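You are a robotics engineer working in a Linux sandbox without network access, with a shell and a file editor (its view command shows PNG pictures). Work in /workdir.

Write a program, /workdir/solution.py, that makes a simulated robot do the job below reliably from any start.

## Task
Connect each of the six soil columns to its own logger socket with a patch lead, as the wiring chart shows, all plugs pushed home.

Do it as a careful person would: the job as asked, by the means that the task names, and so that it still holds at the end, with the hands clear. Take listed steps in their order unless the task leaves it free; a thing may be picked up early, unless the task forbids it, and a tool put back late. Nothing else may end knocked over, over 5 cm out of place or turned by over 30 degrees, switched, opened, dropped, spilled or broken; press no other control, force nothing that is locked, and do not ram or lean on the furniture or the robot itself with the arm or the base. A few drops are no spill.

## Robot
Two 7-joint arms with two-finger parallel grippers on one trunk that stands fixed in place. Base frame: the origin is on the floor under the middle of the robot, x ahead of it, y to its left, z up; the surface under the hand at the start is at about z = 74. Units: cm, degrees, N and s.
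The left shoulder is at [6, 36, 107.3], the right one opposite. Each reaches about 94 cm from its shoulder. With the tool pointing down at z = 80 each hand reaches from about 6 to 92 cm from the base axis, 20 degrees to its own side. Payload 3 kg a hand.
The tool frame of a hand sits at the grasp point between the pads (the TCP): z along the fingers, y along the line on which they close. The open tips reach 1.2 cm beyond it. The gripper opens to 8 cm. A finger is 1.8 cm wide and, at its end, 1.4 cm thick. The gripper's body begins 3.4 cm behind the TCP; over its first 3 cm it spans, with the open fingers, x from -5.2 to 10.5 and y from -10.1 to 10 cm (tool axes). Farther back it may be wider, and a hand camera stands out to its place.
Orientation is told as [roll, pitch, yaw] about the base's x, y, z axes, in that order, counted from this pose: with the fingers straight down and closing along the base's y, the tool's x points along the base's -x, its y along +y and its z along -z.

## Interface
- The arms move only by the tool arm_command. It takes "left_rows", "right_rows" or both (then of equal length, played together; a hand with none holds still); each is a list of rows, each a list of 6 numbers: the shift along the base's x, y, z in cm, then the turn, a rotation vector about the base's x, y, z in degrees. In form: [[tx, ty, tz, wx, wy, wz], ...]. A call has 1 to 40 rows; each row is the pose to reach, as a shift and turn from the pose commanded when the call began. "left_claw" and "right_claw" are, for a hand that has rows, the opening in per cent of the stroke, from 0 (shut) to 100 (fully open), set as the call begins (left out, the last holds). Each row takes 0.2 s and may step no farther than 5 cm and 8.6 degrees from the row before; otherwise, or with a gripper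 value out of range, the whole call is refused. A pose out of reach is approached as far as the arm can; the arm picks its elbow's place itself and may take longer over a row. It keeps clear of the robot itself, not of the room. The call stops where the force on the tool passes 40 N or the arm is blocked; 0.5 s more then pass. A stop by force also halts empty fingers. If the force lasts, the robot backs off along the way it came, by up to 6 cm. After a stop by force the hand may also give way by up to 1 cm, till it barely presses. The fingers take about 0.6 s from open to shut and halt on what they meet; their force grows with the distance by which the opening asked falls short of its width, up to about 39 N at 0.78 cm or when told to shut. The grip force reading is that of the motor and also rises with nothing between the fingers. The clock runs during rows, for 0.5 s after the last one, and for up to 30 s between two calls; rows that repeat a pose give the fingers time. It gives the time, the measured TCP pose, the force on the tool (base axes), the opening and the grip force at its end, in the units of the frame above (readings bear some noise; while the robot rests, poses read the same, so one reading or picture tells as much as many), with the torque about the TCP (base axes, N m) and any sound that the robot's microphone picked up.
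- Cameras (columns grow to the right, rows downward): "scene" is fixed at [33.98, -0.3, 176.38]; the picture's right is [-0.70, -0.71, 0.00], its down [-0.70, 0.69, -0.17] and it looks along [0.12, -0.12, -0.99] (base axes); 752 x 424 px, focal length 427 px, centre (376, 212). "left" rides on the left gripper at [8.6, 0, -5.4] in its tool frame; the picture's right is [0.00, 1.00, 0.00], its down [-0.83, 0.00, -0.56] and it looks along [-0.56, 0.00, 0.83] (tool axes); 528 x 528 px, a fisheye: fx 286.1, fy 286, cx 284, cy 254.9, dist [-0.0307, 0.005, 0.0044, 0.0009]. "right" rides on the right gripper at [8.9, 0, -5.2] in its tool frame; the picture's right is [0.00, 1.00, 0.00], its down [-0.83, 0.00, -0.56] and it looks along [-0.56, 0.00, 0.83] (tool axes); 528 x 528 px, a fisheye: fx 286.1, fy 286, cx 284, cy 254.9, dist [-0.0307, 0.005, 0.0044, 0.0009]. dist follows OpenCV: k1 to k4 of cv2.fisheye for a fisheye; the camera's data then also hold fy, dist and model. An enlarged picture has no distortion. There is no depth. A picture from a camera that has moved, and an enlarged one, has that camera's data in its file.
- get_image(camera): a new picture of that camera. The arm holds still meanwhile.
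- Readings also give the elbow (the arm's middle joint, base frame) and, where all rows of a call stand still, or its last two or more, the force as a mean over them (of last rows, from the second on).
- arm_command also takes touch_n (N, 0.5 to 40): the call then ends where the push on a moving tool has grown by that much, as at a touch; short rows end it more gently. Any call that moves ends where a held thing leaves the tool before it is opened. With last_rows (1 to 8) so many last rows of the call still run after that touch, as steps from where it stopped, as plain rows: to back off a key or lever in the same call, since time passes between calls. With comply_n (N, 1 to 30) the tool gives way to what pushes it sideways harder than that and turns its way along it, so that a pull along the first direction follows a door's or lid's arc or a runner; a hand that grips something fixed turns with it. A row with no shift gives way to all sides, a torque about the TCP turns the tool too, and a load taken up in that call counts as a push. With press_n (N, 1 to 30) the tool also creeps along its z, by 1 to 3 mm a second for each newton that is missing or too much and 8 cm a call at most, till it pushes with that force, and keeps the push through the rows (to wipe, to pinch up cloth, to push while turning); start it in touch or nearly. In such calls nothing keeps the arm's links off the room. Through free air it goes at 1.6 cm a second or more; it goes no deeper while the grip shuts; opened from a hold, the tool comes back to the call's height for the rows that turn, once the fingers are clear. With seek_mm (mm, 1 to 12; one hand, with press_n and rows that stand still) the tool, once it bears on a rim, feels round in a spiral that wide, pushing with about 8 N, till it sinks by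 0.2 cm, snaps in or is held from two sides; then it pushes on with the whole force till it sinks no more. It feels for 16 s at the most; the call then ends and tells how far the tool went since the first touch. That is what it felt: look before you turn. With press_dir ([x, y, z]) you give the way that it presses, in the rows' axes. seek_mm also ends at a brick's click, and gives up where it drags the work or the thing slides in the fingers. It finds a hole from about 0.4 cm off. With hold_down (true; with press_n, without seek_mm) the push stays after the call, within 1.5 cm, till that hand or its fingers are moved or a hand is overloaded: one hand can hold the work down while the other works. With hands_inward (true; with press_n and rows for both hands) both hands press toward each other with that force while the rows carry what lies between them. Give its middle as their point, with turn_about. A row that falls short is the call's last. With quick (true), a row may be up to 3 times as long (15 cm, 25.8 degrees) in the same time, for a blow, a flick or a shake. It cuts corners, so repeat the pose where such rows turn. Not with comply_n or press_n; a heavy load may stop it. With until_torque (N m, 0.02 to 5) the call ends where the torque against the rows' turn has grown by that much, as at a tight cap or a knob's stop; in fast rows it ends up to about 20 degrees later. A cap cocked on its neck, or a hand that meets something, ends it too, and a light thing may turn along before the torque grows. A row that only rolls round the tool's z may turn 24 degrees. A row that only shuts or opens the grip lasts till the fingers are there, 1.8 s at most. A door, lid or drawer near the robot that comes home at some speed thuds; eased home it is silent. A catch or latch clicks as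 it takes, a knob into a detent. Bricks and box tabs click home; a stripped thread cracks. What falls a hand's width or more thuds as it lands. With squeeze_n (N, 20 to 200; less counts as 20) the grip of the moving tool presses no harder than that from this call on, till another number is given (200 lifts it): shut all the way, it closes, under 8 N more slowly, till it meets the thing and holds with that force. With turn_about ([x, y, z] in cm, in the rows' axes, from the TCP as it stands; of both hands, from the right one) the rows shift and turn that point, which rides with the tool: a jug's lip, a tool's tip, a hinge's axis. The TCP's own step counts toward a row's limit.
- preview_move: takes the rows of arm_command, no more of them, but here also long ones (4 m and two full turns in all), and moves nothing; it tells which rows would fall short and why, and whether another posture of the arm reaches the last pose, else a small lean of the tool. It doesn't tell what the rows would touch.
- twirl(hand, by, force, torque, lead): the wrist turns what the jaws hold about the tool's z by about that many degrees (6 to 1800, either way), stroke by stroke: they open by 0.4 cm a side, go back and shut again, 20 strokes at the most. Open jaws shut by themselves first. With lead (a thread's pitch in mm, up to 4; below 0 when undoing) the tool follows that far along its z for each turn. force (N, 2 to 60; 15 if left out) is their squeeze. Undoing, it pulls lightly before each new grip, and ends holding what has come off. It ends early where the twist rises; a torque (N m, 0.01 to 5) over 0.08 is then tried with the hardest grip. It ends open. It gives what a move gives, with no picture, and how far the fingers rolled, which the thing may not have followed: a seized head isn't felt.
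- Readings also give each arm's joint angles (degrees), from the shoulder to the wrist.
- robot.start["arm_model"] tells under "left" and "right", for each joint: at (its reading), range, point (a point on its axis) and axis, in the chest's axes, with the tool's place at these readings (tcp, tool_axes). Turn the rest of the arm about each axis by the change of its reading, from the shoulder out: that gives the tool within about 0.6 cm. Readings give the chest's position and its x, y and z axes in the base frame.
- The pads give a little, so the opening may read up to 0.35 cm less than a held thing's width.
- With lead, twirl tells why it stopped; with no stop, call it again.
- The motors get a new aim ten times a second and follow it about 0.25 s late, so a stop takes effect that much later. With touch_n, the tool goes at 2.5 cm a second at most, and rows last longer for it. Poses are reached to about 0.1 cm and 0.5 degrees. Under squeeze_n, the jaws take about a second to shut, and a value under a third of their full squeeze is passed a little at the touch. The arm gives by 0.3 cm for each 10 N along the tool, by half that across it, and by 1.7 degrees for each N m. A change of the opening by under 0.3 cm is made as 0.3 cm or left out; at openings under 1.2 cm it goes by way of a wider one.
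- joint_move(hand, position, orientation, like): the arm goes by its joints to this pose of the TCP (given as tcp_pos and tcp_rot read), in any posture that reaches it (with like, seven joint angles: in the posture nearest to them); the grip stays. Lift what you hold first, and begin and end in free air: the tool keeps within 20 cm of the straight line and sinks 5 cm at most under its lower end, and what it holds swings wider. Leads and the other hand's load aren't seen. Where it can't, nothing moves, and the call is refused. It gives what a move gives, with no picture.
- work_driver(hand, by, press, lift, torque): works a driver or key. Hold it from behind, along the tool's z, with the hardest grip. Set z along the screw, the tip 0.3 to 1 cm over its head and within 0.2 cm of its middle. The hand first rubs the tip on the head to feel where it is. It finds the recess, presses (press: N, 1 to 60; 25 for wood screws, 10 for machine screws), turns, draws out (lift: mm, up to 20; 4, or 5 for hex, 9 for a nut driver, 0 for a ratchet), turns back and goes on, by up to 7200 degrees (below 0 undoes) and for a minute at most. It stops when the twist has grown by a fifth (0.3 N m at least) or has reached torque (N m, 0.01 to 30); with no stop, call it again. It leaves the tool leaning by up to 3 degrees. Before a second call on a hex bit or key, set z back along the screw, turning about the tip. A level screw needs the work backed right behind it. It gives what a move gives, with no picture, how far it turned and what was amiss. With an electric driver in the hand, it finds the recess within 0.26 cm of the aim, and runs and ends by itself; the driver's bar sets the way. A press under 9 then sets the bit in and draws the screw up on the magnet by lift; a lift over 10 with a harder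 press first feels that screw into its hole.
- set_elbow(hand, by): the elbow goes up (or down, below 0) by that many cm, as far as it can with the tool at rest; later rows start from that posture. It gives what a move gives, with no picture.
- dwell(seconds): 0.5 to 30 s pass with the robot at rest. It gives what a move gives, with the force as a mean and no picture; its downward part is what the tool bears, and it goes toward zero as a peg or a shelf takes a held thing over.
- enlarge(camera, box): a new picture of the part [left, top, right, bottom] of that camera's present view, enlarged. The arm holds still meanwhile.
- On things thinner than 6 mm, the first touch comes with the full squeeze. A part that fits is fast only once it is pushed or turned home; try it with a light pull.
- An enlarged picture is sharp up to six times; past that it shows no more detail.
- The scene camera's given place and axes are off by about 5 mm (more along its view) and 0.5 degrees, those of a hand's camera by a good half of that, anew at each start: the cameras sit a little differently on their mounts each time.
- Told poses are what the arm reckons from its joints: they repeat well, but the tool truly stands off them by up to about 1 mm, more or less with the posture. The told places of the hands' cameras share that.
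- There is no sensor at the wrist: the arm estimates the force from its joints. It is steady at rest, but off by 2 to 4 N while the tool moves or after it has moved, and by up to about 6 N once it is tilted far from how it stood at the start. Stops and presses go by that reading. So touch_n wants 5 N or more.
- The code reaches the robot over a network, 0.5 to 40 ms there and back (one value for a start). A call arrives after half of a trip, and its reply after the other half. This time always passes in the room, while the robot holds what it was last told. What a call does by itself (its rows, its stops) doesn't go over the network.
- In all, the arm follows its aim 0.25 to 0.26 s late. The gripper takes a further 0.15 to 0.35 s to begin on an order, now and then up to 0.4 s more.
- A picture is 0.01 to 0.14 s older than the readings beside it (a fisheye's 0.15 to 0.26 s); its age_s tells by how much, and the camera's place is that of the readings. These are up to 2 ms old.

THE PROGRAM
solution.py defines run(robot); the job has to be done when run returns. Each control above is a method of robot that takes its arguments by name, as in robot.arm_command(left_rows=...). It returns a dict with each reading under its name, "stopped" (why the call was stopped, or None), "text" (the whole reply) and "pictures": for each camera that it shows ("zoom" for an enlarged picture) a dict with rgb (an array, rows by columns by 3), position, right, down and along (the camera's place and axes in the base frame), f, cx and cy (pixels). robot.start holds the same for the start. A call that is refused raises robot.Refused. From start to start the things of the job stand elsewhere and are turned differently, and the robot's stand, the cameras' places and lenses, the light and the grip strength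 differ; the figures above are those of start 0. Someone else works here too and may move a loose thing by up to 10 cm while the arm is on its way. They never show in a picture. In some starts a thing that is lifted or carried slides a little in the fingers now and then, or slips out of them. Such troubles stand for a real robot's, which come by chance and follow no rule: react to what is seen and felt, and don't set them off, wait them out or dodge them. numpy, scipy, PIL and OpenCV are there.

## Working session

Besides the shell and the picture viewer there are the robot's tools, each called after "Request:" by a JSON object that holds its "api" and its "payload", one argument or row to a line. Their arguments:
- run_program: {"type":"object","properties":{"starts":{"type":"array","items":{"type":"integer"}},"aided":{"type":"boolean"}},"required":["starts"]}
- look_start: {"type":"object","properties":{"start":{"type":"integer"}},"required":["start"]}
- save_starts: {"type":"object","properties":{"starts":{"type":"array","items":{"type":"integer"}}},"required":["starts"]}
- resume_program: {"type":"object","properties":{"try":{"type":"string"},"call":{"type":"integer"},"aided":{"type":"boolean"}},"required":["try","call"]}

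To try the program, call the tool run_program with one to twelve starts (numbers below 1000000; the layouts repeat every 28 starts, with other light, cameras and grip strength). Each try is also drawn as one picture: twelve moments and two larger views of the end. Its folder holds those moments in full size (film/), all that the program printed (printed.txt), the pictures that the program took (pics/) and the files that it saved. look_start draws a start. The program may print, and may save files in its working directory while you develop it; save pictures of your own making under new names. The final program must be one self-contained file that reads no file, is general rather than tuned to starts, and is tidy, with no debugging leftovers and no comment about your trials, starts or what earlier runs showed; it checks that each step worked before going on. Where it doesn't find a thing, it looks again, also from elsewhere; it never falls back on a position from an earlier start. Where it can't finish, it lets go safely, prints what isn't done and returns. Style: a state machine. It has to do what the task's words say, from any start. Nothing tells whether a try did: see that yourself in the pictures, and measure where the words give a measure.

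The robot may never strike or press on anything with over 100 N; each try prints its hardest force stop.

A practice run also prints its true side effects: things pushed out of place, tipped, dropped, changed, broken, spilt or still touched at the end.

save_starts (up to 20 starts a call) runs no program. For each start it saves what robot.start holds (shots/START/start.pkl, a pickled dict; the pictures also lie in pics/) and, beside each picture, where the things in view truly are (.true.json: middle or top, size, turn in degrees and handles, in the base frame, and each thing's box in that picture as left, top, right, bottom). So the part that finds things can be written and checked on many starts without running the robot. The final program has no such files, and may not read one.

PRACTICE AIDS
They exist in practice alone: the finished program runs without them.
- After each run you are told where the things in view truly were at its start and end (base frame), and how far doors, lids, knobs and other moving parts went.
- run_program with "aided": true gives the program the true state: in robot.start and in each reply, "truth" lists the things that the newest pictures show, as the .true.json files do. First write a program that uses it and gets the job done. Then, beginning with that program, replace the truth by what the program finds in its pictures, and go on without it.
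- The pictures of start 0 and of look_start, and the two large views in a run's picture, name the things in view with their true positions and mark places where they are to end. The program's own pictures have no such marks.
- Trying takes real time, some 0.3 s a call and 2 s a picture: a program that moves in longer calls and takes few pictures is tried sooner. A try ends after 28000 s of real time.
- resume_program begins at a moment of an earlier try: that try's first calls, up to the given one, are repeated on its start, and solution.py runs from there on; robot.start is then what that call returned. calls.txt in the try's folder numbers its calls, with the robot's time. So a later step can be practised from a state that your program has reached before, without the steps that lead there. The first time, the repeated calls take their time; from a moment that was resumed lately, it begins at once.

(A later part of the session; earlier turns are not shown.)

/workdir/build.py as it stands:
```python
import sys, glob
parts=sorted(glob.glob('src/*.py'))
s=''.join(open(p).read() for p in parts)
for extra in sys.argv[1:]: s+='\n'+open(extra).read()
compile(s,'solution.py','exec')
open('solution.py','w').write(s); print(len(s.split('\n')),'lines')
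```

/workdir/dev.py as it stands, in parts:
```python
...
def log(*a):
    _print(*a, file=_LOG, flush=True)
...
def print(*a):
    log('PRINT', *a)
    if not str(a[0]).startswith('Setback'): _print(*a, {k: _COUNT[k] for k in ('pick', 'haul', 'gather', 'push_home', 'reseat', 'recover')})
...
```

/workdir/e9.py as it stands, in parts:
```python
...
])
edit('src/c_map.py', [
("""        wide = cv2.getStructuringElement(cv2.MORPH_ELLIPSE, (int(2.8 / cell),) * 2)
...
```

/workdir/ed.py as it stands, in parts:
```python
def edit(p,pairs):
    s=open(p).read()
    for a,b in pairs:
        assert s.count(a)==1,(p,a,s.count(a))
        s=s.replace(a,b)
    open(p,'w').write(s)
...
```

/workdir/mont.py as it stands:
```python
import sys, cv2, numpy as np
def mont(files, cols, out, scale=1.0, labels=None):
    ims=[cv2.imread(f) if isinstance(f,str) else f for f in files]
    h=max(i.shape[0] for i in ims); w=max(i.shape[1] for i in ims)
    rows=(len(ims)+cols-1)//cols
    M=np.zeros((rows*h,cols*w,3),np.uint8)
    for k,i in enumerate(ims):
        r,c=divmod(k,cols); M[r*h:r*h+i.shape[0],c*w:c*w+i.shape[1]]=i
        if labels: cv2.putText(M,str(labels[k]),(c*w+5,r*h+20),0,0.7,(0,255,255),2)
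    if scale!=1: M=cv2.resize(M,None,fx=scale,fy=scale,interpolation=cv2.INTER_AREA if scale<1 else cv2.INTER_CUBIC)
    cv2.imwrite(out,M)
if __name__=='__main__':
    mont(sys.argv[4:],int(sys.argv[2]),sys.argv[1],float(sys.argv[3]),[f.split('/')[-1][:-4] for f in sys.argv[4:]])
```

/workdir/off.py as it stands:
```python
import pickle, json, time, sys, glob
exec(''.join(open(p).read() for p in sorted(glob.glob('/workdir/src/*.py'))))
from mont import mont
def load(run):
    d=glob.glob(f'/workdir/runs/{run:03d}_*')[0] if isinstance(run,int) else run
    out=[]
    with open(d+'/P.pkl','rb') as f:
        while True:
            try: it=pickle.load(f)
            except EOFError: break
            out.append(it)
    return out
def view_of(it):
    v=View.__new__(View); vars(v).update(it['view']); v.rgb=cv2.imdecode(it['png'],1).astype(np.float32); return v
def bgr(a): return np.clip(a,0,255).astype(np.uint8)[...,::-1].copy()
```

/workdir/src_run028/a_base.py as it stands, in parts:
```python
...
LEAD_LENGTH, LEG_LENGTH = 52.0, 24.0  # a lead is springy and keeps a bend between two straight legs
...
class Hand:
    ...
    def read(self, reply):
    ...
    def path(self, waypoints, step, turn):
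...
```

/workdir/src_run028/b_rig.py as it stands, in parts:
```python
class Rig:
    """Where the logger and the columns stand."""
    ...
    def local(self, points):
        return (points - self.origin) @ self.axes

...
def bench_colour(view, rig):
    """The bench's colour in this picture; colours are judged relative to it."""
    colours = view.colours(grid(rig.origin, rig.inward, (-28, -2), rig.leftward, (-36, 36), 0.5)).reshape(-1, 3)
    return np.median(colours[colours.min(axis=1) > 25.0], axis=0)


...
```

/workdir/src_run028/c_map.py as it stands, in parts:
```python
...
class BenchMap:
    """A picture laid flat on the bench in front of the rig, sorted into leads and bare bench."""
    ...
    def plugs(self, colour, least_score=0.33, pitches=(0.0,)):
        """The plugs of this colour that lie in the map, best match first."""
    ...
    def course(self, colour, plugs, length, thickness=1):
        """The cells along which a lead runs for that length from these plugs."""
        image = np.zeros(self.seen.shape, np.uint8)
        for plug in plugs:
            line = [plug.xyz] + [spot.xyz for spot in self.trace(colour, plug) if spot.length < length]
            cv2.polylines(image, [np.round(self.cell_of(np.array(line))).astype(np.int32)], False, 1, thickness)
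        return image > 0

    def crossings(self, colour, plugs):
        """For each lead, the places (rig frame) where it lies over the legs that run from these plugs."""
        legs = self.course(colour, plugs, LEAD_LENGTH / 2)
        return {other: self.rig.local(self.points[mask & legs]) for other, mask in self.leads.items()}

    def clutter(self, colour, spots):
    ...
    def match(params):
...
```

View /workdir/v/a.png

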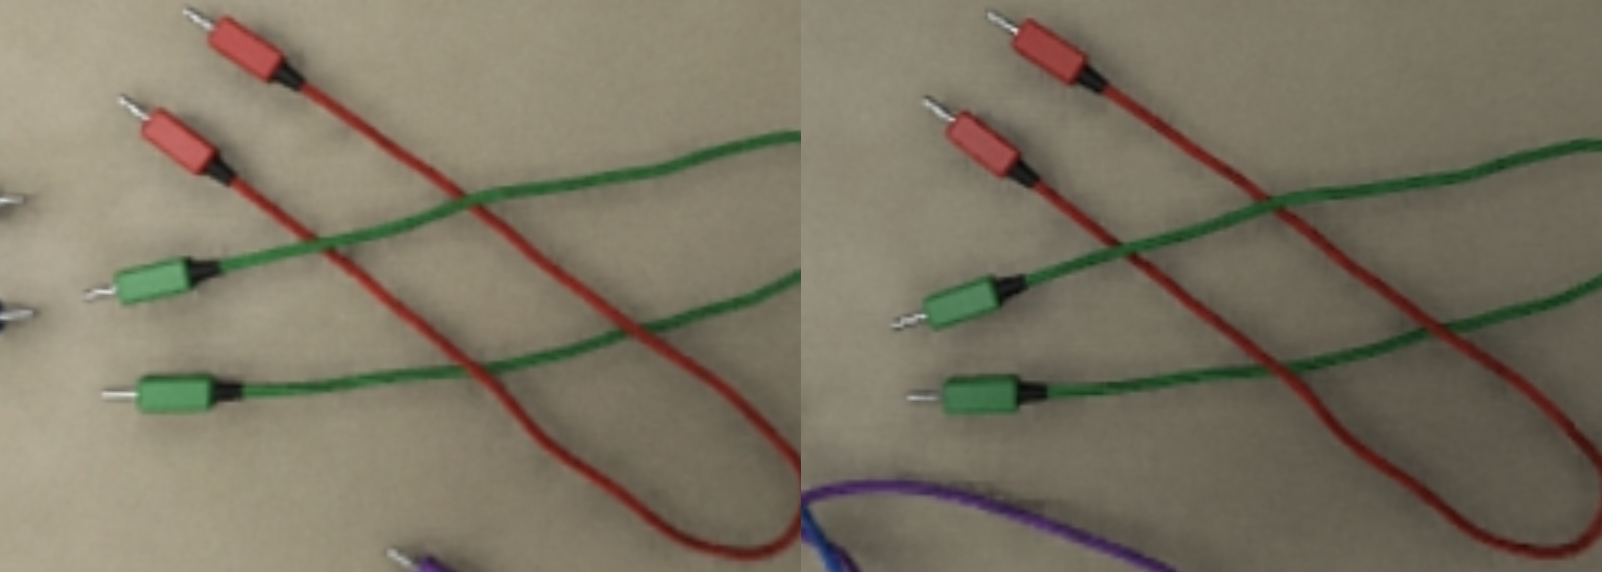

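```bash
cd /workdir && cat > t45.py <<'E'
from off import *
import re,os
def clean(b,mask,a=0.5):
    labels=ndimage.label(mask,np.ones((3,3)))[0]
    return mask & (np.bincount(labels.ravel())[labels]*b.cell**2>a)
out=[]
for d in sorted(glob.glob('runs/0*_start*')):
    if int(d[5:8])<int(sys.argv[1]) or int(d[5:8])>int(sys.argv[2]) or not os.path.exists(d+'/P.pkl') or 22<=int(d[5:8])<=25: continue
    L=open(d+'/log.txt').read().split('\n'); want=[]; n=None
    for i,l in enumerate(L):
        m=re.match(r'#(\d+) pic . overview<survey',l)
        if m: n=int(m.group(1))
        if l.startswith('   choose_cable_grip') and l.rstrip().endswith('True)'): want.append((n,'H',L[i-1].split()[-1]))
    if not want: continue
    P={p['n']:p for p in load(d)}
    for n,_,hem in want:
        p=P[n]; v=view_of(p); rig=Rig(*p['note']['rig']); c=p['note']['colour']; pl_=set(p['note']['plugged'].values())
        v0=rig.local(p['xyz'])[1]
        b=BenchMap(v,rig,bench_colour(v,rig),(-33,0.3),(max(v0-36,-52),min(v0+36,52)),0.1)
        pl=b.plugs(c)[:2]; legs=b.course(c,pl,LEAD_LENGTH/2)
        old={o:int(np.count_nonzero(rig.local(b.points[m&legs])[:,0]>-18.5)) for o,m in b.leads.items() if o in pl_}
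        new={o:int(np.count_nonzero(rig.local(b.points[clean(b,m)&legs])[:,0]>-18.5)) for o,m in b.leads.items() if o in pl_}
        loose={o:int(np.count_nonzero(clean(b,m)&legs)) for o,m in b.leads.items() if o not in pl_ and o!=c}
        o_,n_=max(old.values(),default=0),max(new.values(),default=0)
        lo={k:x for k,x in loose.items() if x>2}
        out.append((d[5:],n,c,hem,o_,n_,lo))
        if (o_>2)!=(n_>2) or lo: print(d[5:],n,c,'hem',hem,'old',o_,'new',n_,'loose on top',lo,flush=True)
print(len(out),'whole hauls')
E
(python3 t45.py 18 20 > o45a.txt 2>&1 &) ; python3 t45.py 21 28 > o45b.txt 2>&1; sleep 20; cat o45a.txt o45b.txt
```

```text
020_start93 255 orange hem True old 3 new 2 loose on top {}
020_start98 206 purple hem True old 0 new 0 loose on top {'green': 5}
020_start98 220 purple hem True old 0 new 0 loose on top {'green': 4}
47 whole hauls
021_start106 192 purple hem True old 0 new 0 loose on top {'green': 9}
026_start106 217 purple hem True old 0 new 0 loose on top {'green': 8}
026_start134 84 orange hem True old 2 new 2 loose on top {'purple': 6}
026_start134 196 purple hem True old 0 new 0 loose on top {'green': 7}
026_start162 198 purple hem True old 0 new 0 loose on top {'green': 7}
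027_start115 205 orange hem True old 1 new 0 loose on top {'blue': 3}
027_start116 37 orange hem True old 0 new 0 loose on top {'blue': 3}
027_start118 197 purple hem True old 0 new 0 loose on top {'red': 20}
028_start126 195 purple hem True old 0 new 0 loose on top {'green': 4}
028_start131 224 purple hem True old 0 new 0 loose on top {'green': 5}
028_start132 197 blue hem True old 9 new 0 loose on top {}
028_start132 264 orange hem True old 7 new 2 loose on top {}
028_start135 349 green hem True old 7 new 0 loose on top {'red': 4}
147 whole hauls
```

```bash
cd /workdir && cat > e10.py <<'E'
from ed import edit
edit('src/c_map.py', [
("""        return {other: self.rig.local(self.points[mask & legs]) for other, mask in self.leads.items()}
""","""        return {other: self.rig.local(self.points[self.solid(mask) & legs]) for other, mask in self.leads.items()}

    def solid(self, mask):
        \"\"\"A mask less its specks, which are mixed colours where two other leads cross.\"\"\"
        labels = ndimage.label(mask, np.ones((3, 3)))[0]
        return mask & (np.bincount(labels.ravel())[labels] * self.cell ** 2 > 0.5)
"""),
])
E
python3 e10.py; python3 lg.py 028_start132 328 341;  python3 lg.py 026_start109 171 176; python3 sh2.py 3 0.8 028_start132:328,332,342
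```

```text
#328 pic r overview<survey
 loose_plugs (([49.53, -8.8, 74.6], 61.00, 0.74, 0.00), ([45.13, -6.99, 74.6], 63.00, 0.74, 0.00))
 is_covered False
 is_covered False
 is_hemmed_in True
== haul yellow socket 10 plug ([-22.5, -6.83, 0.6], 61.00, 0.74)
 is_hemmed_in True
 choose_cable_grip (right, ([47.14, -12.84, 75.18], 61.00, 0.00), 1.40, ([47.14, -12.84, 74.6], 61.00, 4.70), 61.00, False)
== pick yellow socket 10 plug ([-22.5, -6.83, 0.6], 61.00, 0.74)
#329 t889 r pick n13 gap>2.3 -> [49.11 -9.67 91.98] y61.1 t22.0 F [0.8 0.2 1.4] gap 2.31
#330 t894 r pick n5 T10.0 gap>2.3 -> [49.05 -9.6 82.67] y61.1 t22.0 F [ 1. -0.6 -0.2] gap 2.31
#331 pic r close_map<pick
 loose_plugs (([49.33, -8.7, 74.6], 60.00, 0.80, 0.00), ([44.83, -6.89, 74.6], 63.00, 0.54, 0.00))
#332 t898 r grasp<pick n3 T10.0 -> [48.58 -9.38 78.87] y59.9 t21.8 F [1.5 0.2 0.7] gap 2.31
#333 t901 r grasp<pick n8 T7.0 -> [48.54 -9.26 76.34] y60.2 t22.0 F [1.2 0.1 1.5] gap 2.31
#334 t902 r grasp<pick n7 T7.0 -> [48.58 -9.37 75.88] y60.2 t22.0 F [ 0.5 -0.6 0.5] gap 2.31
#335 t905 r set_gap<grasp<pick n6 gap>0.0 -> [48.65 -9.42 76.15] y59.9 t22.3 F [2.1 0.8 7.7] gap 1.08
#336 t906 r draw_out<pick n3 T10.0 -> [ 48.12 -10.5 76.35] y59.7 t22.4 F [ 0.9 -0.2 0.6] gap 0.27 stopped in row 1 (right hand): the force on the tool passed its limit
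!! SETBACK the right hand did not get to [ 46.8 -12.6 76.9]
PRINT Setback: the right hand did not get to [ 46.8 -12.6 76.9]
== recover yellow socket 10 plug ([-22.5, -6.83, 0.6], 61.00, 0.74)
#337 t907 r hover<let_go<recover n3 T10.0 -> [ 48.14 -10.53 76.88] y59.5 t22.7 F [1.7 1.2 0.2] gap 0.27
#338 t910 r set_gap<let_go<recover n6 gap>8.0 -> [ 48.14 -10.53 76.87] y59.5 t22.7 F [1.4 1.3 0.2] gap 7.98
#339 t915 r hover<let_go<recover n5 T10.0 -> [ 48.11 -10.56 86.4 ] y59.7 t22.4 F [ 0.5 -0.7 -0.4] gap 7.98
#340 pic r snagged_finger<let_go<recover
 snagged_finger 0
== survey yellow socket 10 plug ([-22.5, -6.83, 0.6], 61.00, 0.74)
#341 t918 r retire<overview<survey n15 -> [ 58.02 -7.89 100.04] y-0.1 t-14.9 F [ 0.1 -0.8 0. ] gap 7.98
#171 pic l close_map<locate_cable<haul
 locate_cable [45.86, 29.05, 74.35]
#172 t498 l grasp<haul n4 T10.0 -> [45.82 29.06 78.23] y23.9 t-0.1 F [-1.1 1.5 3.9] gap 1.4
#173 t500 l grasp<haul n8 T7.0 -> [45.92 29.1 75.62] y23.9 t-0.1 F [-1.4 3. 2.6] gap 1.4
#174 t502 l grasp<haul n7 T7.0 -> [45.91 29.01 75.27] y23.9 t-0.0 F [-0.5 3.6 2.9] gap 1.4 stopped in row 6 (left hand): the force on the tool passed its limit a
#175 t504 l set_gap<grasp<haul n6 gap>0.0 -> [45.91 29.01 75.27] y23.9 t-0.0 F [-0.5 3.6 3.1] gap 0.24
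#176 t527 l haul n17 T10.0 -> [ 50.15 3.23 103.93] y-12.1 t-0.1 F [-0.4 2.9 0.1] gap 0.24
```

View /workdir/v/a.png

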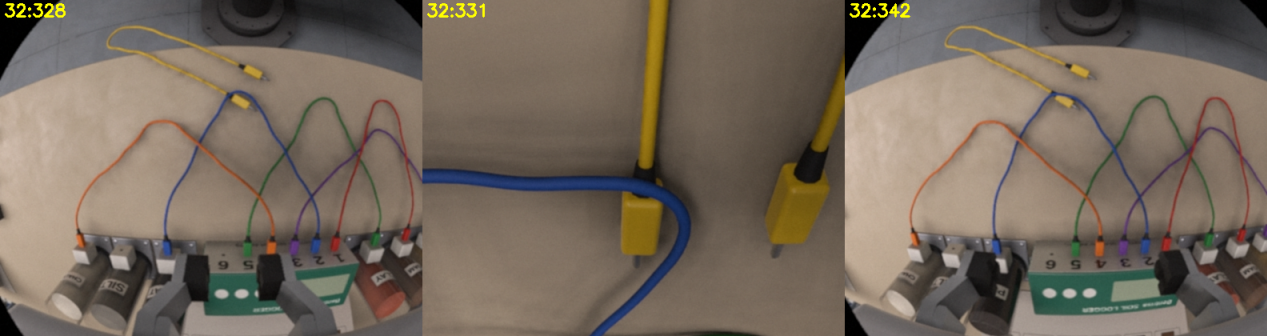

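```bash
cd /workdir && python3 build.py dev.py
```

```text
1601 lines
```

Request:
{"api": "run_program", "payload": {
  "starts": [135,163,139,140,141,142,143,144,145,146,147,148]
}}

```text
start 135: the program ran to its end; ended at 1771 s after 646 calls; force stops 1, the hardest at 40 N; side effects: none; picture: runs/029_start135/film.png
truly, at the start (base frame, cm): red patch lead middle [60.8, 9.1, 74.4]; red jack plug middle [50.5, -1.4, 74.6], turned 22.0 degrees; red jack plug middle [53.7, -3.8, 74.6], turned 37.0 degrees; yellow patch lead middle [51.2, -39.2, 74.3]; yellow jack plug middle [51.4, -24.4, 74.6], turned 107.0 degrees; yellow jack plug middle [55.3, -25.0, 74.6], turned 51.0 degrees; green patch lead middle [58.1, 10.1, 74.4]; green jack plug middle [58.7, -4.6, 74.6], turned -78.0 degrees; green jack plug middle [62.6, -3.9, 74.6], turned 136.0 degrees; blue patch lead middle [59.5, -25.8, 74.3]; blue jack plug middle [56.1, -11.5, 74.6], turned 86.0 degrees; blue jack plug middle [60.1, -11.1, 74.6], turned 99.0 degrees; purple patch lead middle [76.2, 16.7, 77.3]; purple jack plug middle [69.4, 5.6, 74.6], turned -106.0 degrees; purple jack plug middle [72.7, 3.4, 74.6], turned -123.0 degrees; orange patch lead middle [71.9, -38.3, 74.3]
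truly, at the end (base frame, cm): red patch lead middle [64.4, 6.6, 76.2]; red jack plug middle [75.9, -10.1, 78.5], turned -94.0 degrees; red jack plug middle [75.9, 23.0, 78.5], turned 103.0 degrees; yellow patch lead middle [63.5, -30.7, 76.3]; yellow jack plug middle [75.9, -21.3, 78.5], turned -27.0 degrees; green patch lead middle [61.9, 5.7, 76.4]; green jack plug middle [75.9, -2.8, 78.5], turned -82.0 degrees; green jack plug middle [75.9, 14.5, 78.5], turned -162.0 degrees; blue patch lead middle [63.1, -18.5, 75.5]; blue jack plug middle [75.9, -6.5, 78.5], turned -47.0 degrees; blue jack plug middle [75.9, -30.0, 78.5], turned 11.0 degrees; purple patch lead middle [70.2, -11.6, 77.3]; purple jack plug middle [75.8, 6.0, 78.5], turned 124.0 degrees; purple jack plug middle [75.9, -17.5, 78.5], turned 90.0 degrees; orange patch lead middle [64.5, -30.6, 76.0]; orange jack plug middle [75.9, -13.9, 78.5], turned 40.0 degrees
All six columns are connected. {'pick': 17, 'haul': 11, 'gather': 0, 'push_home': 12, 'reseat': 0, 'recover': 9}

start 163: the program ran to its end; ended at 1615 s after 578 calls; force stops 0; side effects: none; picture: runs/029_start163/film.png
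truly, at the start (base frame, cm): red patch lead middle [60.8, 9.1, 74.4]; red jack plug middle [50.5, -1.4, 74.6], turned 22.0 degrees; red jack plug middle [53.7, -3.8, 74.6], turned 37.0 degrees; yellow patch lead middle [51.2, -39.2, 74.3]; yellow jack plug middle [51.4, -24.4, 74.6], turned 107.0 degrees; yellow jack plug middle [55.3, -25.0, 74.6], turned 51.0 degrees; green patch lead middle [58.1, 10.1, 74.4]; green jack plug middle [58.7, -4.6, 74.6], turned -78.0 degrees; green jack plug middle [62.6, -3.9, 74.6], turned 136.0 degrees; blue patch lead middle [59.5, -25.8, 74.3]; blue jack plug middle [56.1, -11.5, 74.6], turned 86.0 degrees; blue jack plug middle [60.1, -11.1, 74.6], turned 99.0 degrees; purple patch lead middle [76.2, 16.7, 77.3]; purple jack plug middle [69.4, 5.6, 74.6], turned -106.0 degrees; purple jack plug middle [72.7, 3.4, 74.6], turned -123.0 degrees; orange patch lead middle [71.9, -38.3, 74.3]
truly, at the end (base frame, cm): red patch lead middle [63.7, 5.3, 76.8]; red jack plug middle [75.9, -2.7, 78.5], turned -60.0 degrees; red jack plug middle [75.9, 14.5, 78.5], turned -97.0 degrees; yellow patch lead middle [61.9, -30.0, 76.1]; yellow jack plug middle [75.9, -21.3, 78.5], turned 97.0 degrees; yellow jack plug middle [75.9, -38.5, 78.5], turned -50.0 degrees; green patch lead middle [64.3, 6.4, 76.2]; green jack plug middle [75.9, -10.1, 78.5], turned -100.0 degrees; green jack plug middle [75.9, 23.0, 78.5], turned -157.0 degrees; blue patch lead middle [62.8, -18.4, 75.8]; blue jack plug middle [75.9, -6.5, 78.5], turned -54.0 degrees; blue jack plug middle [75.9, -30.0, 78.5], turned -37.0 degrees; purple patch lead middle [63.2, -5.8, 78.0]; purple jack plug middle [75.8, 6.0, 78.5], turned -97.0 degrees; purple jack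 plug middle [75.9, -17.5, 78.5], turned -136.0 degrees; orange patch lead middle [64.3, -30.5, 76.2]
All six columns are connected. {'pick': 14, 'haul': 8, 'gather': 0, 'push_home': 13, 'reseat': 1, 'recover': 2}

start 139: the program ran to its end; ended at 1361 s after 495 calls; force stops 0; side effects: none; picture: runs/029_start139/film.png
truly, at the start (base frame, cm): red patch lead middle [37.3, 8.9, 74.2]; red jack plug middle [39.0, -5.7, 74.6], turned -174.0 degrees; red jack plug middle [42.9, -4.8, 74.6], turned -174.0 degrees; yellow patch lead middle [38.2, -39.3, 74.2]; yellow jack plug middle [39.4, -24.2, 74.6], turned 12.0 degrees; yellow jack plug middle [43.2, -25.8, 74.6], turned 21.0 degrees; green patch lead middle [45.8, 1.8, 74.3]; green jack plug middle [45.0, -13.2, 74.6], turned 76.0 degrees; green jack plug middle [48.8, -12.0, 74.6], turned 146.0 degrees; blue patch lead middle [45.2, -41.9, 74.3]; blue jack plug middle [47.2, -27.3, 74.6], turned -82.0 degrees; blue jack plug middle [51.1, -28.4, 74.6], turned 78.0 degrees; purple patch lead middle [64.8, -1.0, 74.3]; purple jack plug middle [61.5, -14.4, 74.6], turned 13.0 degrees; purple jack plug middle [65.2, -16.0, 74.6], turned 103.0 degrees; orange patch lead middle [61.7, -40.0, 74.3]
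truly, at the end (base frame, cm): red patch lead middle [52.0, 1.0, 76.1]; red jack plug middle [65.9, -7.8, 78.5], turned -62.0 degrees; red jack plug middle [65.9, 9.5, 78.5], turned -156.0 degrees; yellow patch lead middle [52.9, -34.9, 76.3]; yellow jack plug middle [65.9, -43.5, 78.5], turned 56.0 degrees; yellow jack plug middle [65.9, -26.3, 78.5], turned 163.0 degrees; green patch lead middle [54.3, 2.1, 76.0]; green jack plug middle [65.9, -15.2, 78.5], turned -103.0 degrees; green jack plug middle [65.9, 18.0, 78.5], turned -146.0 degrees; blue patch lead middle [52.7, -23.2, 76.0]; blue jack plug middle [65.9, -11.5, 78.5], turned -27.0 degrees; blue jack plug middle [65.9, -35.0, 78.5], turned 58.0 degrees; purple patch lead middle [55.4, -10.6, 75.9]; purple jack plug middle [65.9, 1.0, 78.5], turned -124.0 degrees; purple jack plug middle [65.9, -22.5, 78.5], turned -93.0 degrees; orange patch lead middle [54.4, -35.4, 76.2]
All six columns are connected. {'pick': 14, 'haul': 6, 'gather': 0, 'push_home': 13, 'reseat': 1, 'recover': 2}

start 140: the program ran to its end; ended at 1174 s after 433 calls; force stops 0; side effects: none; picture: runs/029_start140/film.png
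truly, at the start (base frame, cm): red patch lead middle [42.8, 5.6, 74.3]; red jack plug middle [38.5, -8.5, 74.6], turned 82.0 degrees; red jack plug middle [42.5, -9.1, 74.6], turned -121.0 degrees; yellow patch lead middle [34.9, -39.2, 73.4]; yellow jack plug middle [40.4, -25.5, 74.6], turned -68.0 degrees; yellow jack plug middle [43.9, -27.5, 74.6], turned -46.0 degrees; green patch lead middle [46.3, 5.1, 74.5]; green jack plug middle [48.8, -10.7, 74.6], turned 157.0 degrees; green jack plug middle [52.4, -6.5, 74.6], turned 2.0 degrees; blue patch lead middle [46.1, -35.1, 74.3]; blue jack plug middle [47.3, -20.1, 74.6], turned 107.0 degrees; blue jack plug middle [50.9, -21.9, 74.6], turned 18.0 degrees; purple patch lead middle [61.0, 8.2, 74.3]; purple jack plug middle [59.7, -6.5, 74.6], turned 124.0 degrees; purple jack plug middle [63.7, -6.3, 74.6], turned 68.0 degrees; orange patch lead middle [63.5, -40.0, 74.3]
truly, at the end (base frame, cm): red patch lead middle [52.0, 6.2, 76.1]; red jack plug middle [65.9, -2.8, 78.5], turned -23.0 degrees; red jack plug middle [65.9, 14.5, 78.5], turned 134.0 degrees; yellow patch lead middle [53.0, -30.0, 76.3]; yellow jack plug middle [65.8, -38.5, 78.5], turned 53.0 degrees; yellow jack plug middle [65.9, -21.3, 78.5], turned -141.0 degrees; green patch lead middle [52.8, -6.0, 75.7]; green jack plug middle [65.9, -17.6, 78.5], turned -171.0 degrees; green jack plug middle [65.9, 6.0, 78.5], turned -148.0 degrees; blue patch lead middle [52.9, -19.5, 76.0]; blue jack plug middle [65.9, -6.5, 78.5], turned -69.0 degrees; blue jack plug middle [65.9, -30.0, 78.5], turned 66.0 degrees; purple patch lead middle [54.3, 6.4, 76.1]; purple jack plug middle [65.9, -10.1, 78.5], turned -121.0 degrees; purple jack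 plug middle [65.9, 23.0, 78.5], turned 143.0 degrees; orange patch lead middle [54.4, -30.3, 76.3]
All six columns are connected. {'pick': 12, 'haul': 5, 'gather': 1, 'push_home': 12, 'reseat': 0, 'recover': 0}

start 141: the program ran to its end; ended at 1141 s after 426 calls; force stops 0; side effects: none; picture: runs/029_start141/film.png
truly, at the start (base frame, cm): red patch lead middle [44.9, 15.0, 74.3]; red jack plug middle [43.5, -0.3, 74.6], turned 87.0 degrees; red jack plug middle [47.0, 1.2, 74.6], turned -64.0 degrees; yellow patch lead middle [39.7, -41.4, 73.2]; yellow jack plug middle [45.8, -28.1, 74.6], turned -114.0 degrees; yellow jack plug middle [49.2, -30.3, 74.6], turned -72.0 degrees; green patch lead middle [53.0, 7.1, 74.3]; green jack plug middle [53.8, -7.3, 74.6], turned -59.0 degrees; green jack plug middle [57.9, -7.1, 74.6], turned 114.0 degrees; blue patch lead middle [58.8, -30.0, 74.3]; blue jack plug middle [52.9, -17.1, 74.6], turned 164.0 degrees; blue jack plug middle [56.4, -15.2, 74.6], turned 102.0 degrees; purple patch lead middle [60.1, 10.3, 74.3]; purple jack plug middle [62.4, -4.3, 74.6], turned 138.0 degrees; purple jack plug middle [66.3, -3.1, 74.6], turned 82.0 degrees; orange patch lead middle [65.1, -39.6, 74.3]
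truly, at the end (base frame, cm): red patch lead middle [57.0, 6.1, 76.1]; red jack plug middle [70.9, -2.8, 78.5], turned -48.0 degrees; red jack plug middle [70.9, 14.5, 78.5], turned -101.0 degrees; yellow patch lead middle [57.0, -30.0, 76.1]; yellow jack plug middle [70.9, -21.2, 78.5], turned -161.0 degrees; yellow jack plug middle [70.9, -38.5, 78.5], turned -51.0 degrees; green patch lead middle [57.8, -5.2, 75.8]; green jack plug middle [70.9, -17.5, 78.5], turned 119.0 degrees; green jack plug middle [70.9, 6.0, 78.5], turned -128.0 degrees; blue patch lead middle [57.9, -17.4, 75.8]; blue jack plug middle [70.9, -6.5, 78.5], turned -57.0 degrees; blue jack plug middle [70.9, -30.0, 78.5], turned -45.0 degrees; purple patch lead middle [61.7, 6.5, 76.6]; purple jack plug middle [70.9, 23.0, 78.5], turned 168.0 degrees; purple jack plug middle [70.9, -10.1, 78.5], turned -87.0 degrees; orange patch lead middle [59.3, -30.4, 76.1]
All six columns are connected. {'pick': 13, 'haul': 4, 'gather': 0, 'push_home': 12, 'reseat': 0, 'recover': 1}

start 142: the program ran to its end; ended at 1208 s after 454 calls; force stops 0; side effects: none; picture: runs/029_start142/film.png
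truly, at the start (base frame, cm): red patch lead middle [51.0, 27.0, 74.3]; red jack plug middle [49.6, 12.3, 74.6], turned 84.0 degrees; red jack plug middle [53.6, 12.5, 74.6], turned 77.0 degrees; yellow patch lead middle [46.4, -14.8, 74.1]; yellow jack plug middle [49.6, -0.4, 74.6], turned -107.0 degrees; yellow jack plug middle [53.4, -1.8, 74.6], turned -17.0 degrees; green patch lead middle [61.2, 30.1, 74.3]; green jack plug middle [60.0, 15.3, 74.6], turned 100.0 degrees; green jack plug middle [64.0, 15.6, 74.6], turned 136.0 degrees; blue patch lead middle [62.8, -13.5, 74.3]; blue jack plug middle [57.5, 0.2, 74.6], turned 94.0 degrees; blue jack plug middle [61.4, 1.2, 74.6], turned 106.0 degrees; purple patch lead middle [74.7, 20.7, 74.3]; purple jack plug middle [70.9, 7.5, 74.6], turned -23.0 degrees; purple jack plug middle [74.5, 5.7, 74.6], turned 81.0 degrees; orange patch lead middle [73.7, -20.2, 74.3]
truly, at the end (base frame, cm): red patch lead middle [62.1, 20.9, 76.0]; red jack plug middle [75.9, 12.2, 78.5], turned -93.0 degrees; red jack plug middle [75.9, 29.5, 78.5], turned -107.0 degrees; yellow patch lead middle [63.0, -15.0, 76.2]; yellow jack plug middle [75.9, -23.5, 78.5], turned 55.0 degrees; yellow jack plug middle [75.9, -6.3, 78.5], turned 166.0 degrees; green patch lead middle [64.3, 21.4, 76.2]; green jack plug middle [75.9, 4.8, 78.5], turned -63.0 degrees; green jack plug middle [75.9, 38.0, 78.5], turned -120.0 degrees; blue patch lead middle [62.9, -3.5, 75.9]; blue jack plug middle [75.9, 8.5, 78.5], turned -60.0 degrees; blue jack plug middle [75.9, -15.0, 78.5], turned -26.0 degrees; purple patch lead middle [62.8, 8.0, 76.0]; purple jack plug middle [75.9, -2.6, 78.5], turned -110.0 degrees; purple jack plug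 middle [75.9, 21.0, 78.5], turned -114.0 degrees; orange patch lead middle [64.5, -14.8, 76.0]
All six columns are connected. {'pick': 13, 'haul': 5, 'gather': 0, 'push_home': 12, 'reseat': 0, 'recover': 2}

start 143: the program ran to its end; ended at 1181 s after 436 calls; force stops 0; side effects: none; picture: runs/029_start143/film.png
truly, at the start (base frame, cm): red patch lead middle [47.2, 3.3, 74.3]; red jack plug middle [45.0, -11.3, 74.6], turned 79.0 degrees; red jack plug middle [49.0, -11.3, 74.6], turned 119.0 degrees; yellow patch lead middle [41.1, -38.0, 74.0]; yellow jack plug middle [44.4, -23.6, 74.6], turned -42.0 degrees; yellow jack plug middle [48.2, -25.1, 74.6], turned -17.0 degrees; green patch lead middle [56.1, 9.9, 74.3]; green jack plug middle [50.0, -4.0, 74.6], turned 38.0 degrees; green jack plug middle [55.3, -4.5, 74.6], turned -113.0 degrees; blue patch lead middle [55.5, -35.2, 74.3]; blue jack plug middle [52.5, -21.2, 74.6], turned 171.0 degrees; blue jack plug middle [56.5, -20.1, 74.6], turned 136.0 degrees; purple patch lead middle [59.5, -0.2, 74.3]; purple jack plug middle [60.4, -14.9, 74.6], turned 136.0 degrees; purple jack plug middle [64.3, -14.2, 74.6], turned 35.0 degrees; orange patch lead middle [58.0, -38.2, 74.4]
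truly, at the end (base frame, cm): red patch lead middle [57.0, 1.0, 76.1]; red jack plug middle [70.9, -7.8, 78.5], turned -30.0 degrees; red jack plug middle [70.9, 9.5, 78.5], turned -142.0 degrees; yellow patch lead middle [58.0, -34.7, 76.0]; yellow jack plug middle [70.9, -43.5, 78.5], turned 58.0 degrees; yellow jack plug middle [70.9, -26.3, 78.5], turned 110.0 degrees; green patch lead middle [62.0, -11.4, 75.9]; green jack plug middle [70.9, -22.6, 78.5], turned -74.0 degrees; green jack plug middle [70.9, 1.0, 78.5], turned -139.0 degrees; blue patch lead middle [59.9, -36.1, 76.2]; blue jack plug middle [70.9, -18.9, 78.5], turned -81.0 degrees; blue jack plug middle [70.9, -52.0, 78.5], turned 68.0 degrees; purple patch lead middle [59.3, 1.4, 76.0]; purple jack plug middle [70.9, -15.2, 78.5], turned -130.0 degrees; purple jack plug middle [70.9, 18.0, 78.5], turned -109.0 degrees; orange patch lead middle [57.6, -23.2, 76.0]
All six columns are connected. {'pick': 14, 'haul': 4, 'gather': 0, 'push_home': 12, 'reseat': 0, 'recover': 2}

start 144: the program ran to its end; ended at 1348 s after 476 calls; force stops 0; side effects: none; picture: runs/029_start144/film.png
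truly, at the start (base frame, cm): red patch lead middle [41.7, 24.5, 74.3]; red jack plug middle [42.4, 9.8, 74.6], turned 92.0 degrees; red jack plug middle [46.3, 10.5, 74.6], turned 85.0 degrees; yellow patch lead middle [49.6, -32.7, 74.3]; yellow jack plug middle [46.2, -18.3, 74.6], turned 121.0 degrees; yellow jack plug middle [50.1, -17.9, 74.6], turned 65.0 degrees; green patch lead middle [52.1, 14.9, 74.3]; green jack plug middle [46.0, 1.5, 74.6], turned 81.0 degrees; green jack plug middle [49.8, 0.3, 74.6], turned 116.0 degrees; blue patch lead middle [61.4, -29.8, 74.3]; blue jack plug middle [58.6, -15.3, 74.6], turned -66.0 degrees; blue jack plug middle [62.6, -15.0, 74.6], turned 119.0 degrees; purple patch lead middle [62.5, 20.7, 74.3]; purple jack plug middle [57.6, 6.8, 74.6], turned 109.0 degrees; purple jack plug middle [61.5, 5.9, 74.6], turned 53.0 degrees; orange patch lead middle [58.6, -17.3, 74.3]
truly, at the end (base frame, cm): red patch lead middle [52.0, 16.1, 76.1]; red jack plug middle [65.9, 7.2, 78.5], turned -88.0 degrees; red jack plug middle [65.9, 24.5, 78.5], turned -174.0 degrees; yellow patch lead middle [52.0, -20.1, 76.1]; yellow jack plug middle [65.9, -11.3, 78.5], turned 177.0 degrees; yellow jack plug middle [65.9, -28.5, 78.5], turned 17.0 degrees; green patch lead middle [52.7, 4.4, 76.0]; green jack plug middle [65.9, -7.5, 78.5], turned -102.0 degrees; green jack plug middle [65.9, 16.0, 78.5], turned -135.0 degrees; blue patch lead middle [55.1, -20.3, 76.5]; blue jack plug middle [65.9, -3.9, 78.5], turned 80.0 degrees; blue jack plug middle [65.9, -37.0, 78.5], turned 59.0 degrees; purple patch lead middle [54.3, 16.5, 76.2]; purple jack plug middle [65.9, -0.2, 78.5], turned -103.0 degrees; purple jack plug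 middle [65.9, 33.0, 78.5], turned -103.0 degrees; orange patch lead middle [54.5, -8.3, 76.0]
All six columns are connected. {'pick': 14, 'haul': 5, 'gather': 0, 'push_home': 12, 'reseat': 0, 'recover': 2}

start 145: the program ran to its end; ended at 1234 s after 465 calls; force stops 0; side effects: none; picture: runs/029_start145/film.png
truly, at the start (base frame, cm): red patch lead middle [51.8, 17.9, 74.3]; red jack plug middle [50.4, 3.3, 74.6], turned 84.0 degrees; red jack plug middle [54.4, 3.4, 74.6], turned 77.0 degrees; yellow patch lead middle [48.2, -34.8, 74.2]; yellow jack plug middle [49.9, -20.1, 74.6], turned 11.0 degrees; yellow jack plug middle [53.7, -21.1, 74.6], turned 9.0 degrees; green patch lead middle [63.9, 6.8, 74.3]; green jack plug middle [56.9, -6.2, 74.6], turned 70.0 degrees; green jack plug middle [60.7, -7.6, 74.6], turned 109.0 degrees; blue patch lead middle [61.6, -35.2, 74.3]; blue jack plug middle [57.6, -21.0, 74.6], turned 89.0 degrees; blue jack plug middle [61.5, -20.4, 74.6], turned 101.0 degrees; purple patch lead middle [73.0, 12.2, 74.5]; purple jack plug middle [66.7, -1.1, 74.6], turned 88.0 degrees; purple jack plug middle [70.6, -2.1, 74.6], turned 78.0 degrees; orange patch lead middle [70.6, -35.3, 74.3]
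truly, at the end (base frame, cm): red patch lead middle [62.0, 5.6, 76.0]; red jack plug middle [75.9, -2.8, 78.5], turned 106.0 degrees; red jack plug middle [75.9, 14.5, 78.5], turned -140.0 degrees; yellow patch lead middle [62.0, -30.1, 76.1]; yellow jack plug middle [75.9, -21.3, 78.5], turned -147.0 degrees; yellow jack plug middle [75.9, -38.5, 78.5], turned 58.0 degrees; green patch lead middle [63.7, -4.7, 76.0]; green jack plug middle [75.9, -17.6, 78.5], turned 128.0 degrees; green jack plug middle [75.9, 6.0, 78.5], turned -144.0 degrees; blue patch lead middle [62.7, -18.4, 75.9]; blue jack plug middle [75.9, -6.5, 78.5], turned -14.0 degrees; blue jack plug middle [75.9, -30.0, 78.5], turned 28.0 degrees; purple patch lead middle [64.3, 7.0, 76.1]; purple jack plug middle [75.9, -10.1, 78.5], turned 115.0 degrees; purple jack plug middle [75.9, 23.0, 78.5], turned 123.0 degrees; orange patch lead middle [64.3, -30.0, 76.2]
All six columns are connected. {'pick': 13, 'haul': 4, 'gather': 0, 'push_home': 14, 'reseat': 2, 'recover': 1}

start 146: the program ran to its end; ended at 1420 s after 547 calls; force stops 0; side effects: none; picture: runs/029_start146/film.png
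truly, at the start (base frame, cm): red patch lead middle [55.5, 15.1, 75.4]; red jack plug middle [49.1, 2.2, 74.6], turned 157.0 degrees; red jack plug middle [52.8, 0.6, 74.6], turned 169.0 degrees; yellow patch lead middle [46.8, -22.6, 74.1]; yellow jack plug middle [50.4, -8.3, 74.6], turned -30.0 degrees; yellow jack plug middle [54.1, -9.8, 74.6], turned -19.0 degrees; green patch lead middle [59.1, 16.2, 74.4]; green jack plug middle [58.5, 2.7, 74.6], turned -87.0 degrees; green jack plug middle [62.2, 0.7, 74.6], turned 103.0 degrees; blue patch lead middle [55.1, -34.9, 74.3]; blue jack plug middle [55.2, -20.0, 74.6], turned 48.0 degrees; blue jack plug middle [60.4, -21.0, 74.6], turned -123.0 degrees; purple patch lead middle [64.9, 17.4, 74.4]; purple jack plug middle [70.0, 3.5, 74.6], turned 68.0 degrees; purple jack plug middle [73.5, 5.4, 74.6], turned 33.0 degrees; orange patch lead middle [59.7, -25.4, 74.3]
truly, at the end (base frame, cm): red patch lead middle [67.0, 11.8, 77.3]; red jack plug middle [75.8, 27.9, 78.5], turned -84.0 degrees; red jack plug middle [75.9, -5.1, 78.5], turned -91.0 degrees; yellow patch lead middle [62.0, -25.0, 76.1]; yellow jack plug middle [75.9, -16.3, 78.5], turned 147.0 degrees; yellow jack plug middle [75.9, -33.5, 78.5], turned 76.0 degrees; green patch lead middle [65.0, 12.8, 77.3]; green jack plug middle [75.9, 2.2, 78.5], turned 90.0 degrees; green jack plug middle [75.9, 19.5, 78.5], turned 90.0 degrees; blue patch lead middle [62.8, -13.4, 75.7]; blue jack plug middle [75.9, -1.5, 78.5], turned -36.0 degrees; blue jack plug middle [75.9, -25.0, 78.5], turned -36.0 degrees; purple patch lead middle [63.2, 1.7, 76.1]; purple jack plug middle [75.9, -12.6, 78.5], turned 135.0 degrees; purple jack plug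 middle [75.9, 11.0, 78.5], turned -100.0 degrees; orange patch lead middle [64.3, -25.4, 76.2]
All six columns are connected. {'pick': 14, 'haul': 11, 'gather': 0, 'push_home': 12, 'reseat': 0, 'recover': 5}

start 147: the program ran to its end; ended at 1058 s after 399 calls; force stops 0; side effects: none; picture: runs/029_start147/film.png
truly, at the start (base frame, cm): red patch lead middle [45.6, 10.9, 74.3]; red jack plug middle [43.1, -3.6, 74.6], turned 79.0 degrees; red jack plug middle [47.1, -3.7, 74.6], turned 72.0 degrees; yellow patch lead middle [44.1, -37.7, 74.3]; yellow jack plug middle [43.8, -23.0, 74.6], turned 108.0 degrees; yellow jack plug middle [47.8, -23.4, 74.6], turned 53.0 degrees; green patch lead middle [58.4, 15.2, 74.3]; green jack plug middle [53.4, 1.3, 74.6], turned 85.0 degrees; green jack plug middle [57.3, 0.5, 74.6], turned 120.0 degrees; blue patch lead middle [57.2, -22.9, 74.3]; blue jack plug middle [51.9, -9.3, 74.6], turned -162.0 degrees; blue jack plug middle [55.8, -8.0, 74.6], turned 177.0 degrees; purple patch lead middle [69.0, 17.6, 76.5]; purple jack plug middle [64.0, 4.8, 74.6], turned 61.0 degrees; purple jack plug middle [68.0, 4.1, 74.6], turned 61.0 degrees; orange patch lead middle [59.4, -34.8, 74.3]
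truly, at the end (base frame, cm): red patch lead middle [57.0, 11.0, 76.1]; red jack plug middle [70.9, 2.2, 78.5], turned -54.0 degrees; red jack plug middle [70.9, 19.5, 78.5], turned -156.0 degrees; yellow patch lead middle [57.0, -25.1, 76.0]; yellow jack plug middle [70.9, -16.3, 78.5], turned -44.0 degrees; yellow jack plug middle [70.9, -33.5, 78.5], turned 22.0 degrees; green patch lead middle [59.3, 11.4, 76.2]; green jack plug middle [70.9, -5.2, 78.5], turned -57.0 degrees; green jack plug middle [70.9, 28.0, 78.5], turned 128.0 degrees; blue patch lead middle [58.1, -13.9, 75.8]; blue jack plug middle [70.9, -1.5, 78.5], turned -54.0 degrees; blue jack plug middle [70.9, -25.0, 78.5], turned -15.0 degrees; purple patch lead middle [57.8, 0.3, 75.9]; purple jack plug middle [70.9, -12.6, 78.5], turned -108.0 degrees; purple jack plug middle [70.9, 11.0, 78.5], turned 90.0 degrees; orange patch lead middle [59.3, -25.3, 76.1]
All six columns are connected. {'pick': 12, 'haul': 3, 'gather': 0, 'push_home': 12, 'reseat': 0, 'recover': 0}

start 148: the program ran to its end; ended at 1236 s after 439 calls; force stops 0; side effects: none; picture: runs/029_start148/film.png
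truly, at the start (base frame, cm): red patch lead middle [49.2, 19.6, 74.3]; red jack plug middle [50.5, 4.9, 74.6], turned 94.0 degrees; red jack plug middle [54.4, 5.7, 74.6], turned 90.0 degrees; yellow patch lead middle [50.2, -23.7, 74.3]; yellow jack plug middle [47.8, -9.1, 74.6], turned 117.0 degrees; yellow jack plug middle [51.8, -9.0, 74.6], turned 61.0 degrees; green patch lead middle [62.5, 32.9, 74.3]; green jack plug middle [58.3, 18.7, 74.6], turned 88.0 degrees; green jack plug middle [62.2, 18.1, 74.6], turned 124.0 degrees; blue patch lead middle [63.3, -18.9, 74.3]; blue jack plug middle [57.6, -5.2, 74.6], turned 95.0 degrees; blue jack plug middle [61.5, -4.2, 74.6], turned 108.0 degrees; purple patch lead middle [71.5, 18.5, 74.3]; purple jack plug middle [64.7, 5.4, 74.6], turned 101.0 degrees; purple jack plug middle [68.5, 4.1, 74.6], turned 45.0 degrees; orange patch lead middle [74.8, -16.2, 74.5]
truly, at the end (base frame, cm): red patch lead middle [62.0, 21.1, 76.1]; red jack plug middle [75.9, 12.2, 78.5], turned 2.0 degrees; red jack plug middle [75.9, 29.5, 78.5], turned 117.0 degrees; yellow patch lead middle [62.0, -15.2, 76.0]; yellow jack plug middle [75.9, -6.2, 78.5], turned -96.0 degrees; yellow jack plug middle [75.9, -23.5, 78.5], turned 73.0 degrees; green patch lead middle [64.3, 21.5, 76.1]; green jack plug middle [75.9, 4.9, 78.5], turned 140.0 degrees; green jack plug middle [75.9, 38.0, 78.5], turned 123.0 degrees; blue patch lead middle [62.7, -3.2, 76.0]; blue jack plug middle [75.9, 8.5, 78.5], turned -77.0 degrees; blue jack plug middle [75.9, -15.0, 78.5], turned 28.0 degrees; purple patch lead middle [62.7, 9.3, 75.8]; purple jack plug middle [75.9, -2.5, 78.5], turned -118.0 degrees; purple jack plug middle [75.9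, 21.0, 78.5], turned -124.0 degrees; orange patch lead middle [64.3, -14.4, 76.1]
All six columns are connected. {'pick': 12, 'haul': 5, 'gather': 0, 'push_home': 12, 'reseat': 0, 'recover': 0}
```

```bash
cd /workdir && cp -r src src_run029 && python3 st.py 029_start135 029_start146 029_start163 | cut -c1-170; python3 st.py 029_start139 029_start141 029_start142 029_start143 029_start144 029_start145 | grep -E "####|!!|reseat" | cut -c1-170
```

```text
##### 029_start135

@37 pick bl9 (-17,1,94°,.74) ff ok
@60 pick bl1 (-20,-7,84°,.75) f ok
@84 haul or11 [67,-25,105°] [70,-24,101°]  r L27 h0.2
@101 pick or11 (-18,-22,107°,.89) ff ok
@124 pick or3 (-27,-23,101°,.80) f ok
@148 haul ye10 [56,-25,99°] [55,-20,75°] ff r L26 h0.2
@165 pick ye10 (-17,0,99°,.81) ff FORCE172 !!172 the fingers closed to 0.6 cm, not on the yellow plug alone
@177 pick ye10 (-25,-2,112°,.83) ff ok
@200 pick ye5 (-18,-0,87°,.87) f ok
@223 haul pu8 [70,6,-124°] [73,4,-123°]  l L5 h0.5
@242 pick pu8 (-19,18,-130°,.81) f ok
@266 haul pu4 [75,5,-27°]  l L14 h1.0
@284 pick pu4 (-20,2,-115°,.85) f !!292 the fingers closed to 1.47 cm, not on the purple plug alone
@299 pick pu4 (-21,2,-114°,.86) f !!307 the fingers closed to 1.56 cm, not on the purple plug alone
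@314 haul pu4 [56,-10,-115°] [59,-4,-70°] f r L15 h1.7 !!325 the right hand did not get to [ 59.7 -18.   92.9]
@334 haul pu4 [56,-10,-116°] [59,-4,-74°] f l L17 h4.0 !!346 the left hand did not get to [ 60.9 -16.   92.7]
@355 haul pu4 [56,-10,-116°] [59,-4,-70°] f l L20 h3.8 !!366 the left hand did not get to [57.2 16.  96.1]
@374 haul re6 [51,-1,-126°] [54,-4,-124°] Cf l L26 h0.2
@391 pick re6 (-20,18,-113°,.89) ff ok
@414 pick re2 (-23,23,-82°,.89) f ok
@447 haul gr7 [61,-3,-70°] [62,-4,-72°] CC l L26 h0.3
@465 pick gr7 (-21,19,-120°,.91) ff ok
@488 pick gr0 (-27,24,-119°,.87) f ok
@511 pick pu4 (-20,2,-120°,.81) f !!527 the purple plug has turned in the fingers
@535 pick pu4 (-14,-0,44°,.75) f !!542 the fingers closed to 1.54 cm, not on the purple plug alone
@548 haul pu4 [61,-14,103°] f r L5 h1.1 SNAG565
@574 haul pu4 [60,-16,-156°] C r L10 h0.7 !!585 the right hand did not get to [ 57.2 -26.   86.8]
@593 pick pu4 (-18,-3,-125°,.56) f ok
##### 029_start146

@37 pick bl9 (-16,-14,77°,.71) ff ok
@61 pick bl1 (-22,-10,76°,.79) f ok
@85 haul or11 [64,-12,62°] [68,-13,66°] f r L27 h0.2
@102 pick or11 (-17,-21,87°,.80) ff ok
@125 pick or3 (-25,-21,86°,.85) f ok
@149 pick ye10 (-23,-3,68°,.85) ff ok
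@172 pick ye5 (-26,-1,84°,.85) f ok
@195 haul pu8 [73,6,-59°] [70,4,-62°]  l L20 h0.3
@214 pick pu8 (-20,0,-80°,.85) Cf ok
@237 haul pu4 [70,0,-34°]  l L5 h0.3
@254 pick pu4 (-22,-0,-90°,.90) f ok
@279 haul re6 [53,1,-107°] [49,3,-111°] ff l L5
@279 pick re6 (-24,8,-107°,.86) ff !!291 the left hand did not get to [69.4 27.9 83.5]
@300 pick re6 (-29,11,-117°,.88) ff ok
@323 haul re2 [63,7,-89°] C l L6 h0.7
@341 haul re2 [57,11,-80°] C l L22 h1.1
@358 haul re2 [61,15,-127°] C l L8 h0.3
@375 pick re2 (-22,19,-95°,.79) f THUD386 !!386 the left hand did not get to [69.4 -5.2 83.5]
@394 haul re2 [58,10,-108°] C l L17 h3.3 !!405 the left hand did not get to [53.4 30.9 94.7]
@413 haul re2 [58,10,-121°] C l L20 h4.4 !!424 the left hand did not get to [54.7 30.9 95.7]
@432 haul re2 [59,10,-124°] [61,26,-84°] C l L22 h4.5 !!443 the left hand did not get to [54.7 30.9 92.6]
@451 haul gr7 [52,4,-120°] [62,3,-63°] ff l L5
@451 pick gr7 (-15,10,-63°,.90) ff ok
@474 pick gr0 (-24,11,-116°,.91) f ok
@498 pick re2 (-18,18,-123°,.86) f ok
##### 029_start163

@49 pick bl9 (-17,1,93°,.53) ff ok
@72 pick bl1 (-20,-7,84°,.61) f ok
@96 haul or11 [67,-25,103°] [70,-24,103°]  r L27 h0.5
@114 pick or11 (-20,1,103°,.75) ff ok
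@140 pick or3 (-26,-9,78°,.67) f ok
@166 haul ye10 [56,-19,99°] [57,-22,-55°] ff r L26 h0.5
@183 pick ye10 (-18,-0,97°,.76) ff ok
@206 pick ye5 (-26,-5,85°,.74) f ok
@206 reseat ye5 [51,-17,85°] f ok
@250 haul pu8 [70,6,-124°] [73,3,-126°]  l L5 h0.5
@268 pick pu8 (-19,18,-132°,.77) f ok
@295 haul pu4 [74,6,-24°]  l L6 h0.5
@314 pick pu4 (-22,0,-93°,.85) f !!321 the fingers closed to 1.55 cm, not on the purple plug alone
@328 pick pu4 (-22,1,-93°,.80) f !!335 the fingers closed to 1.58 cm, not on the purple plug alone
@342 haul pu4 [54,-11,-104°] f r L5 h1.0
@359 pick pu4 (-18,-5,-98°,.74) f ok
@382 haul gr6 [59,-4,-73°] [63,-4,-89°] ff l L27 h0.2
@400 pick gr6 (-18,19,-87°,.89) ff ok
@423 pick gr2 (-24,20,-71°,.90) f ok
@449 haul re7 [52,2,-131°] [49,3,-156°] CC l L24 h0.2
@472 pick re7 (-23,16,-126°,.65) ff ok
@504 haul re0   l L21 h1.7
@528 pick re0 (-29,35,108°,.74) f ok
##### 029_start139
@173 reseat re7 [43,-4,-54°] [39,-6,-67°] ff ok
@329 pick or3 (-25,-3,90°,.71) f !!336 the fingers closed to 1.4 cm, not on the orange plug alone
@342 pick or3 (-24,-3,87°,.78) f !!349 the fingers closed to 1.42 cm, not on the orange plug alone
##### 029_start141
@287 pick pu2 (-14,17,-91°,.82) f !!290 there is no room for the hand at the purple plug
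##### 029_start142
@156 pick ye10 (-24,-5,74°,.41) ff !!165 the right hand did not get to [51.8 -6.1 76.6]
@209 haul ye5  C r L11 h0.5 !!219 the fingers met something on the way down
##### 029_start143
@333 pick ye10 (-22,-8,48°,.76) ff THUD343 !!343 the right hand did not get to [ 64.6 -43.5  83.5]
@375 pick ye5 (-18,-10,25°,.80) f !!381 the fingers met something on the way down
##### 029_start144
@54 pick or9 (-16,-8,107°,.83) ff !!68 the orange plug has turned in the fingers
@284 pick gr4 (-19,10,-84°,.92) f !!291 the fingers closed to 1.41 cm, not on the green plug alone
##### 029_start145
@105 reseat pu6 [57,-11,-103°] ff ok
@200 pick re0 (-22,8,-60°,.78) f !!212 the red plug has turned in the fingers
@219 reseat re0 [65,-4,-16°] f ok
```

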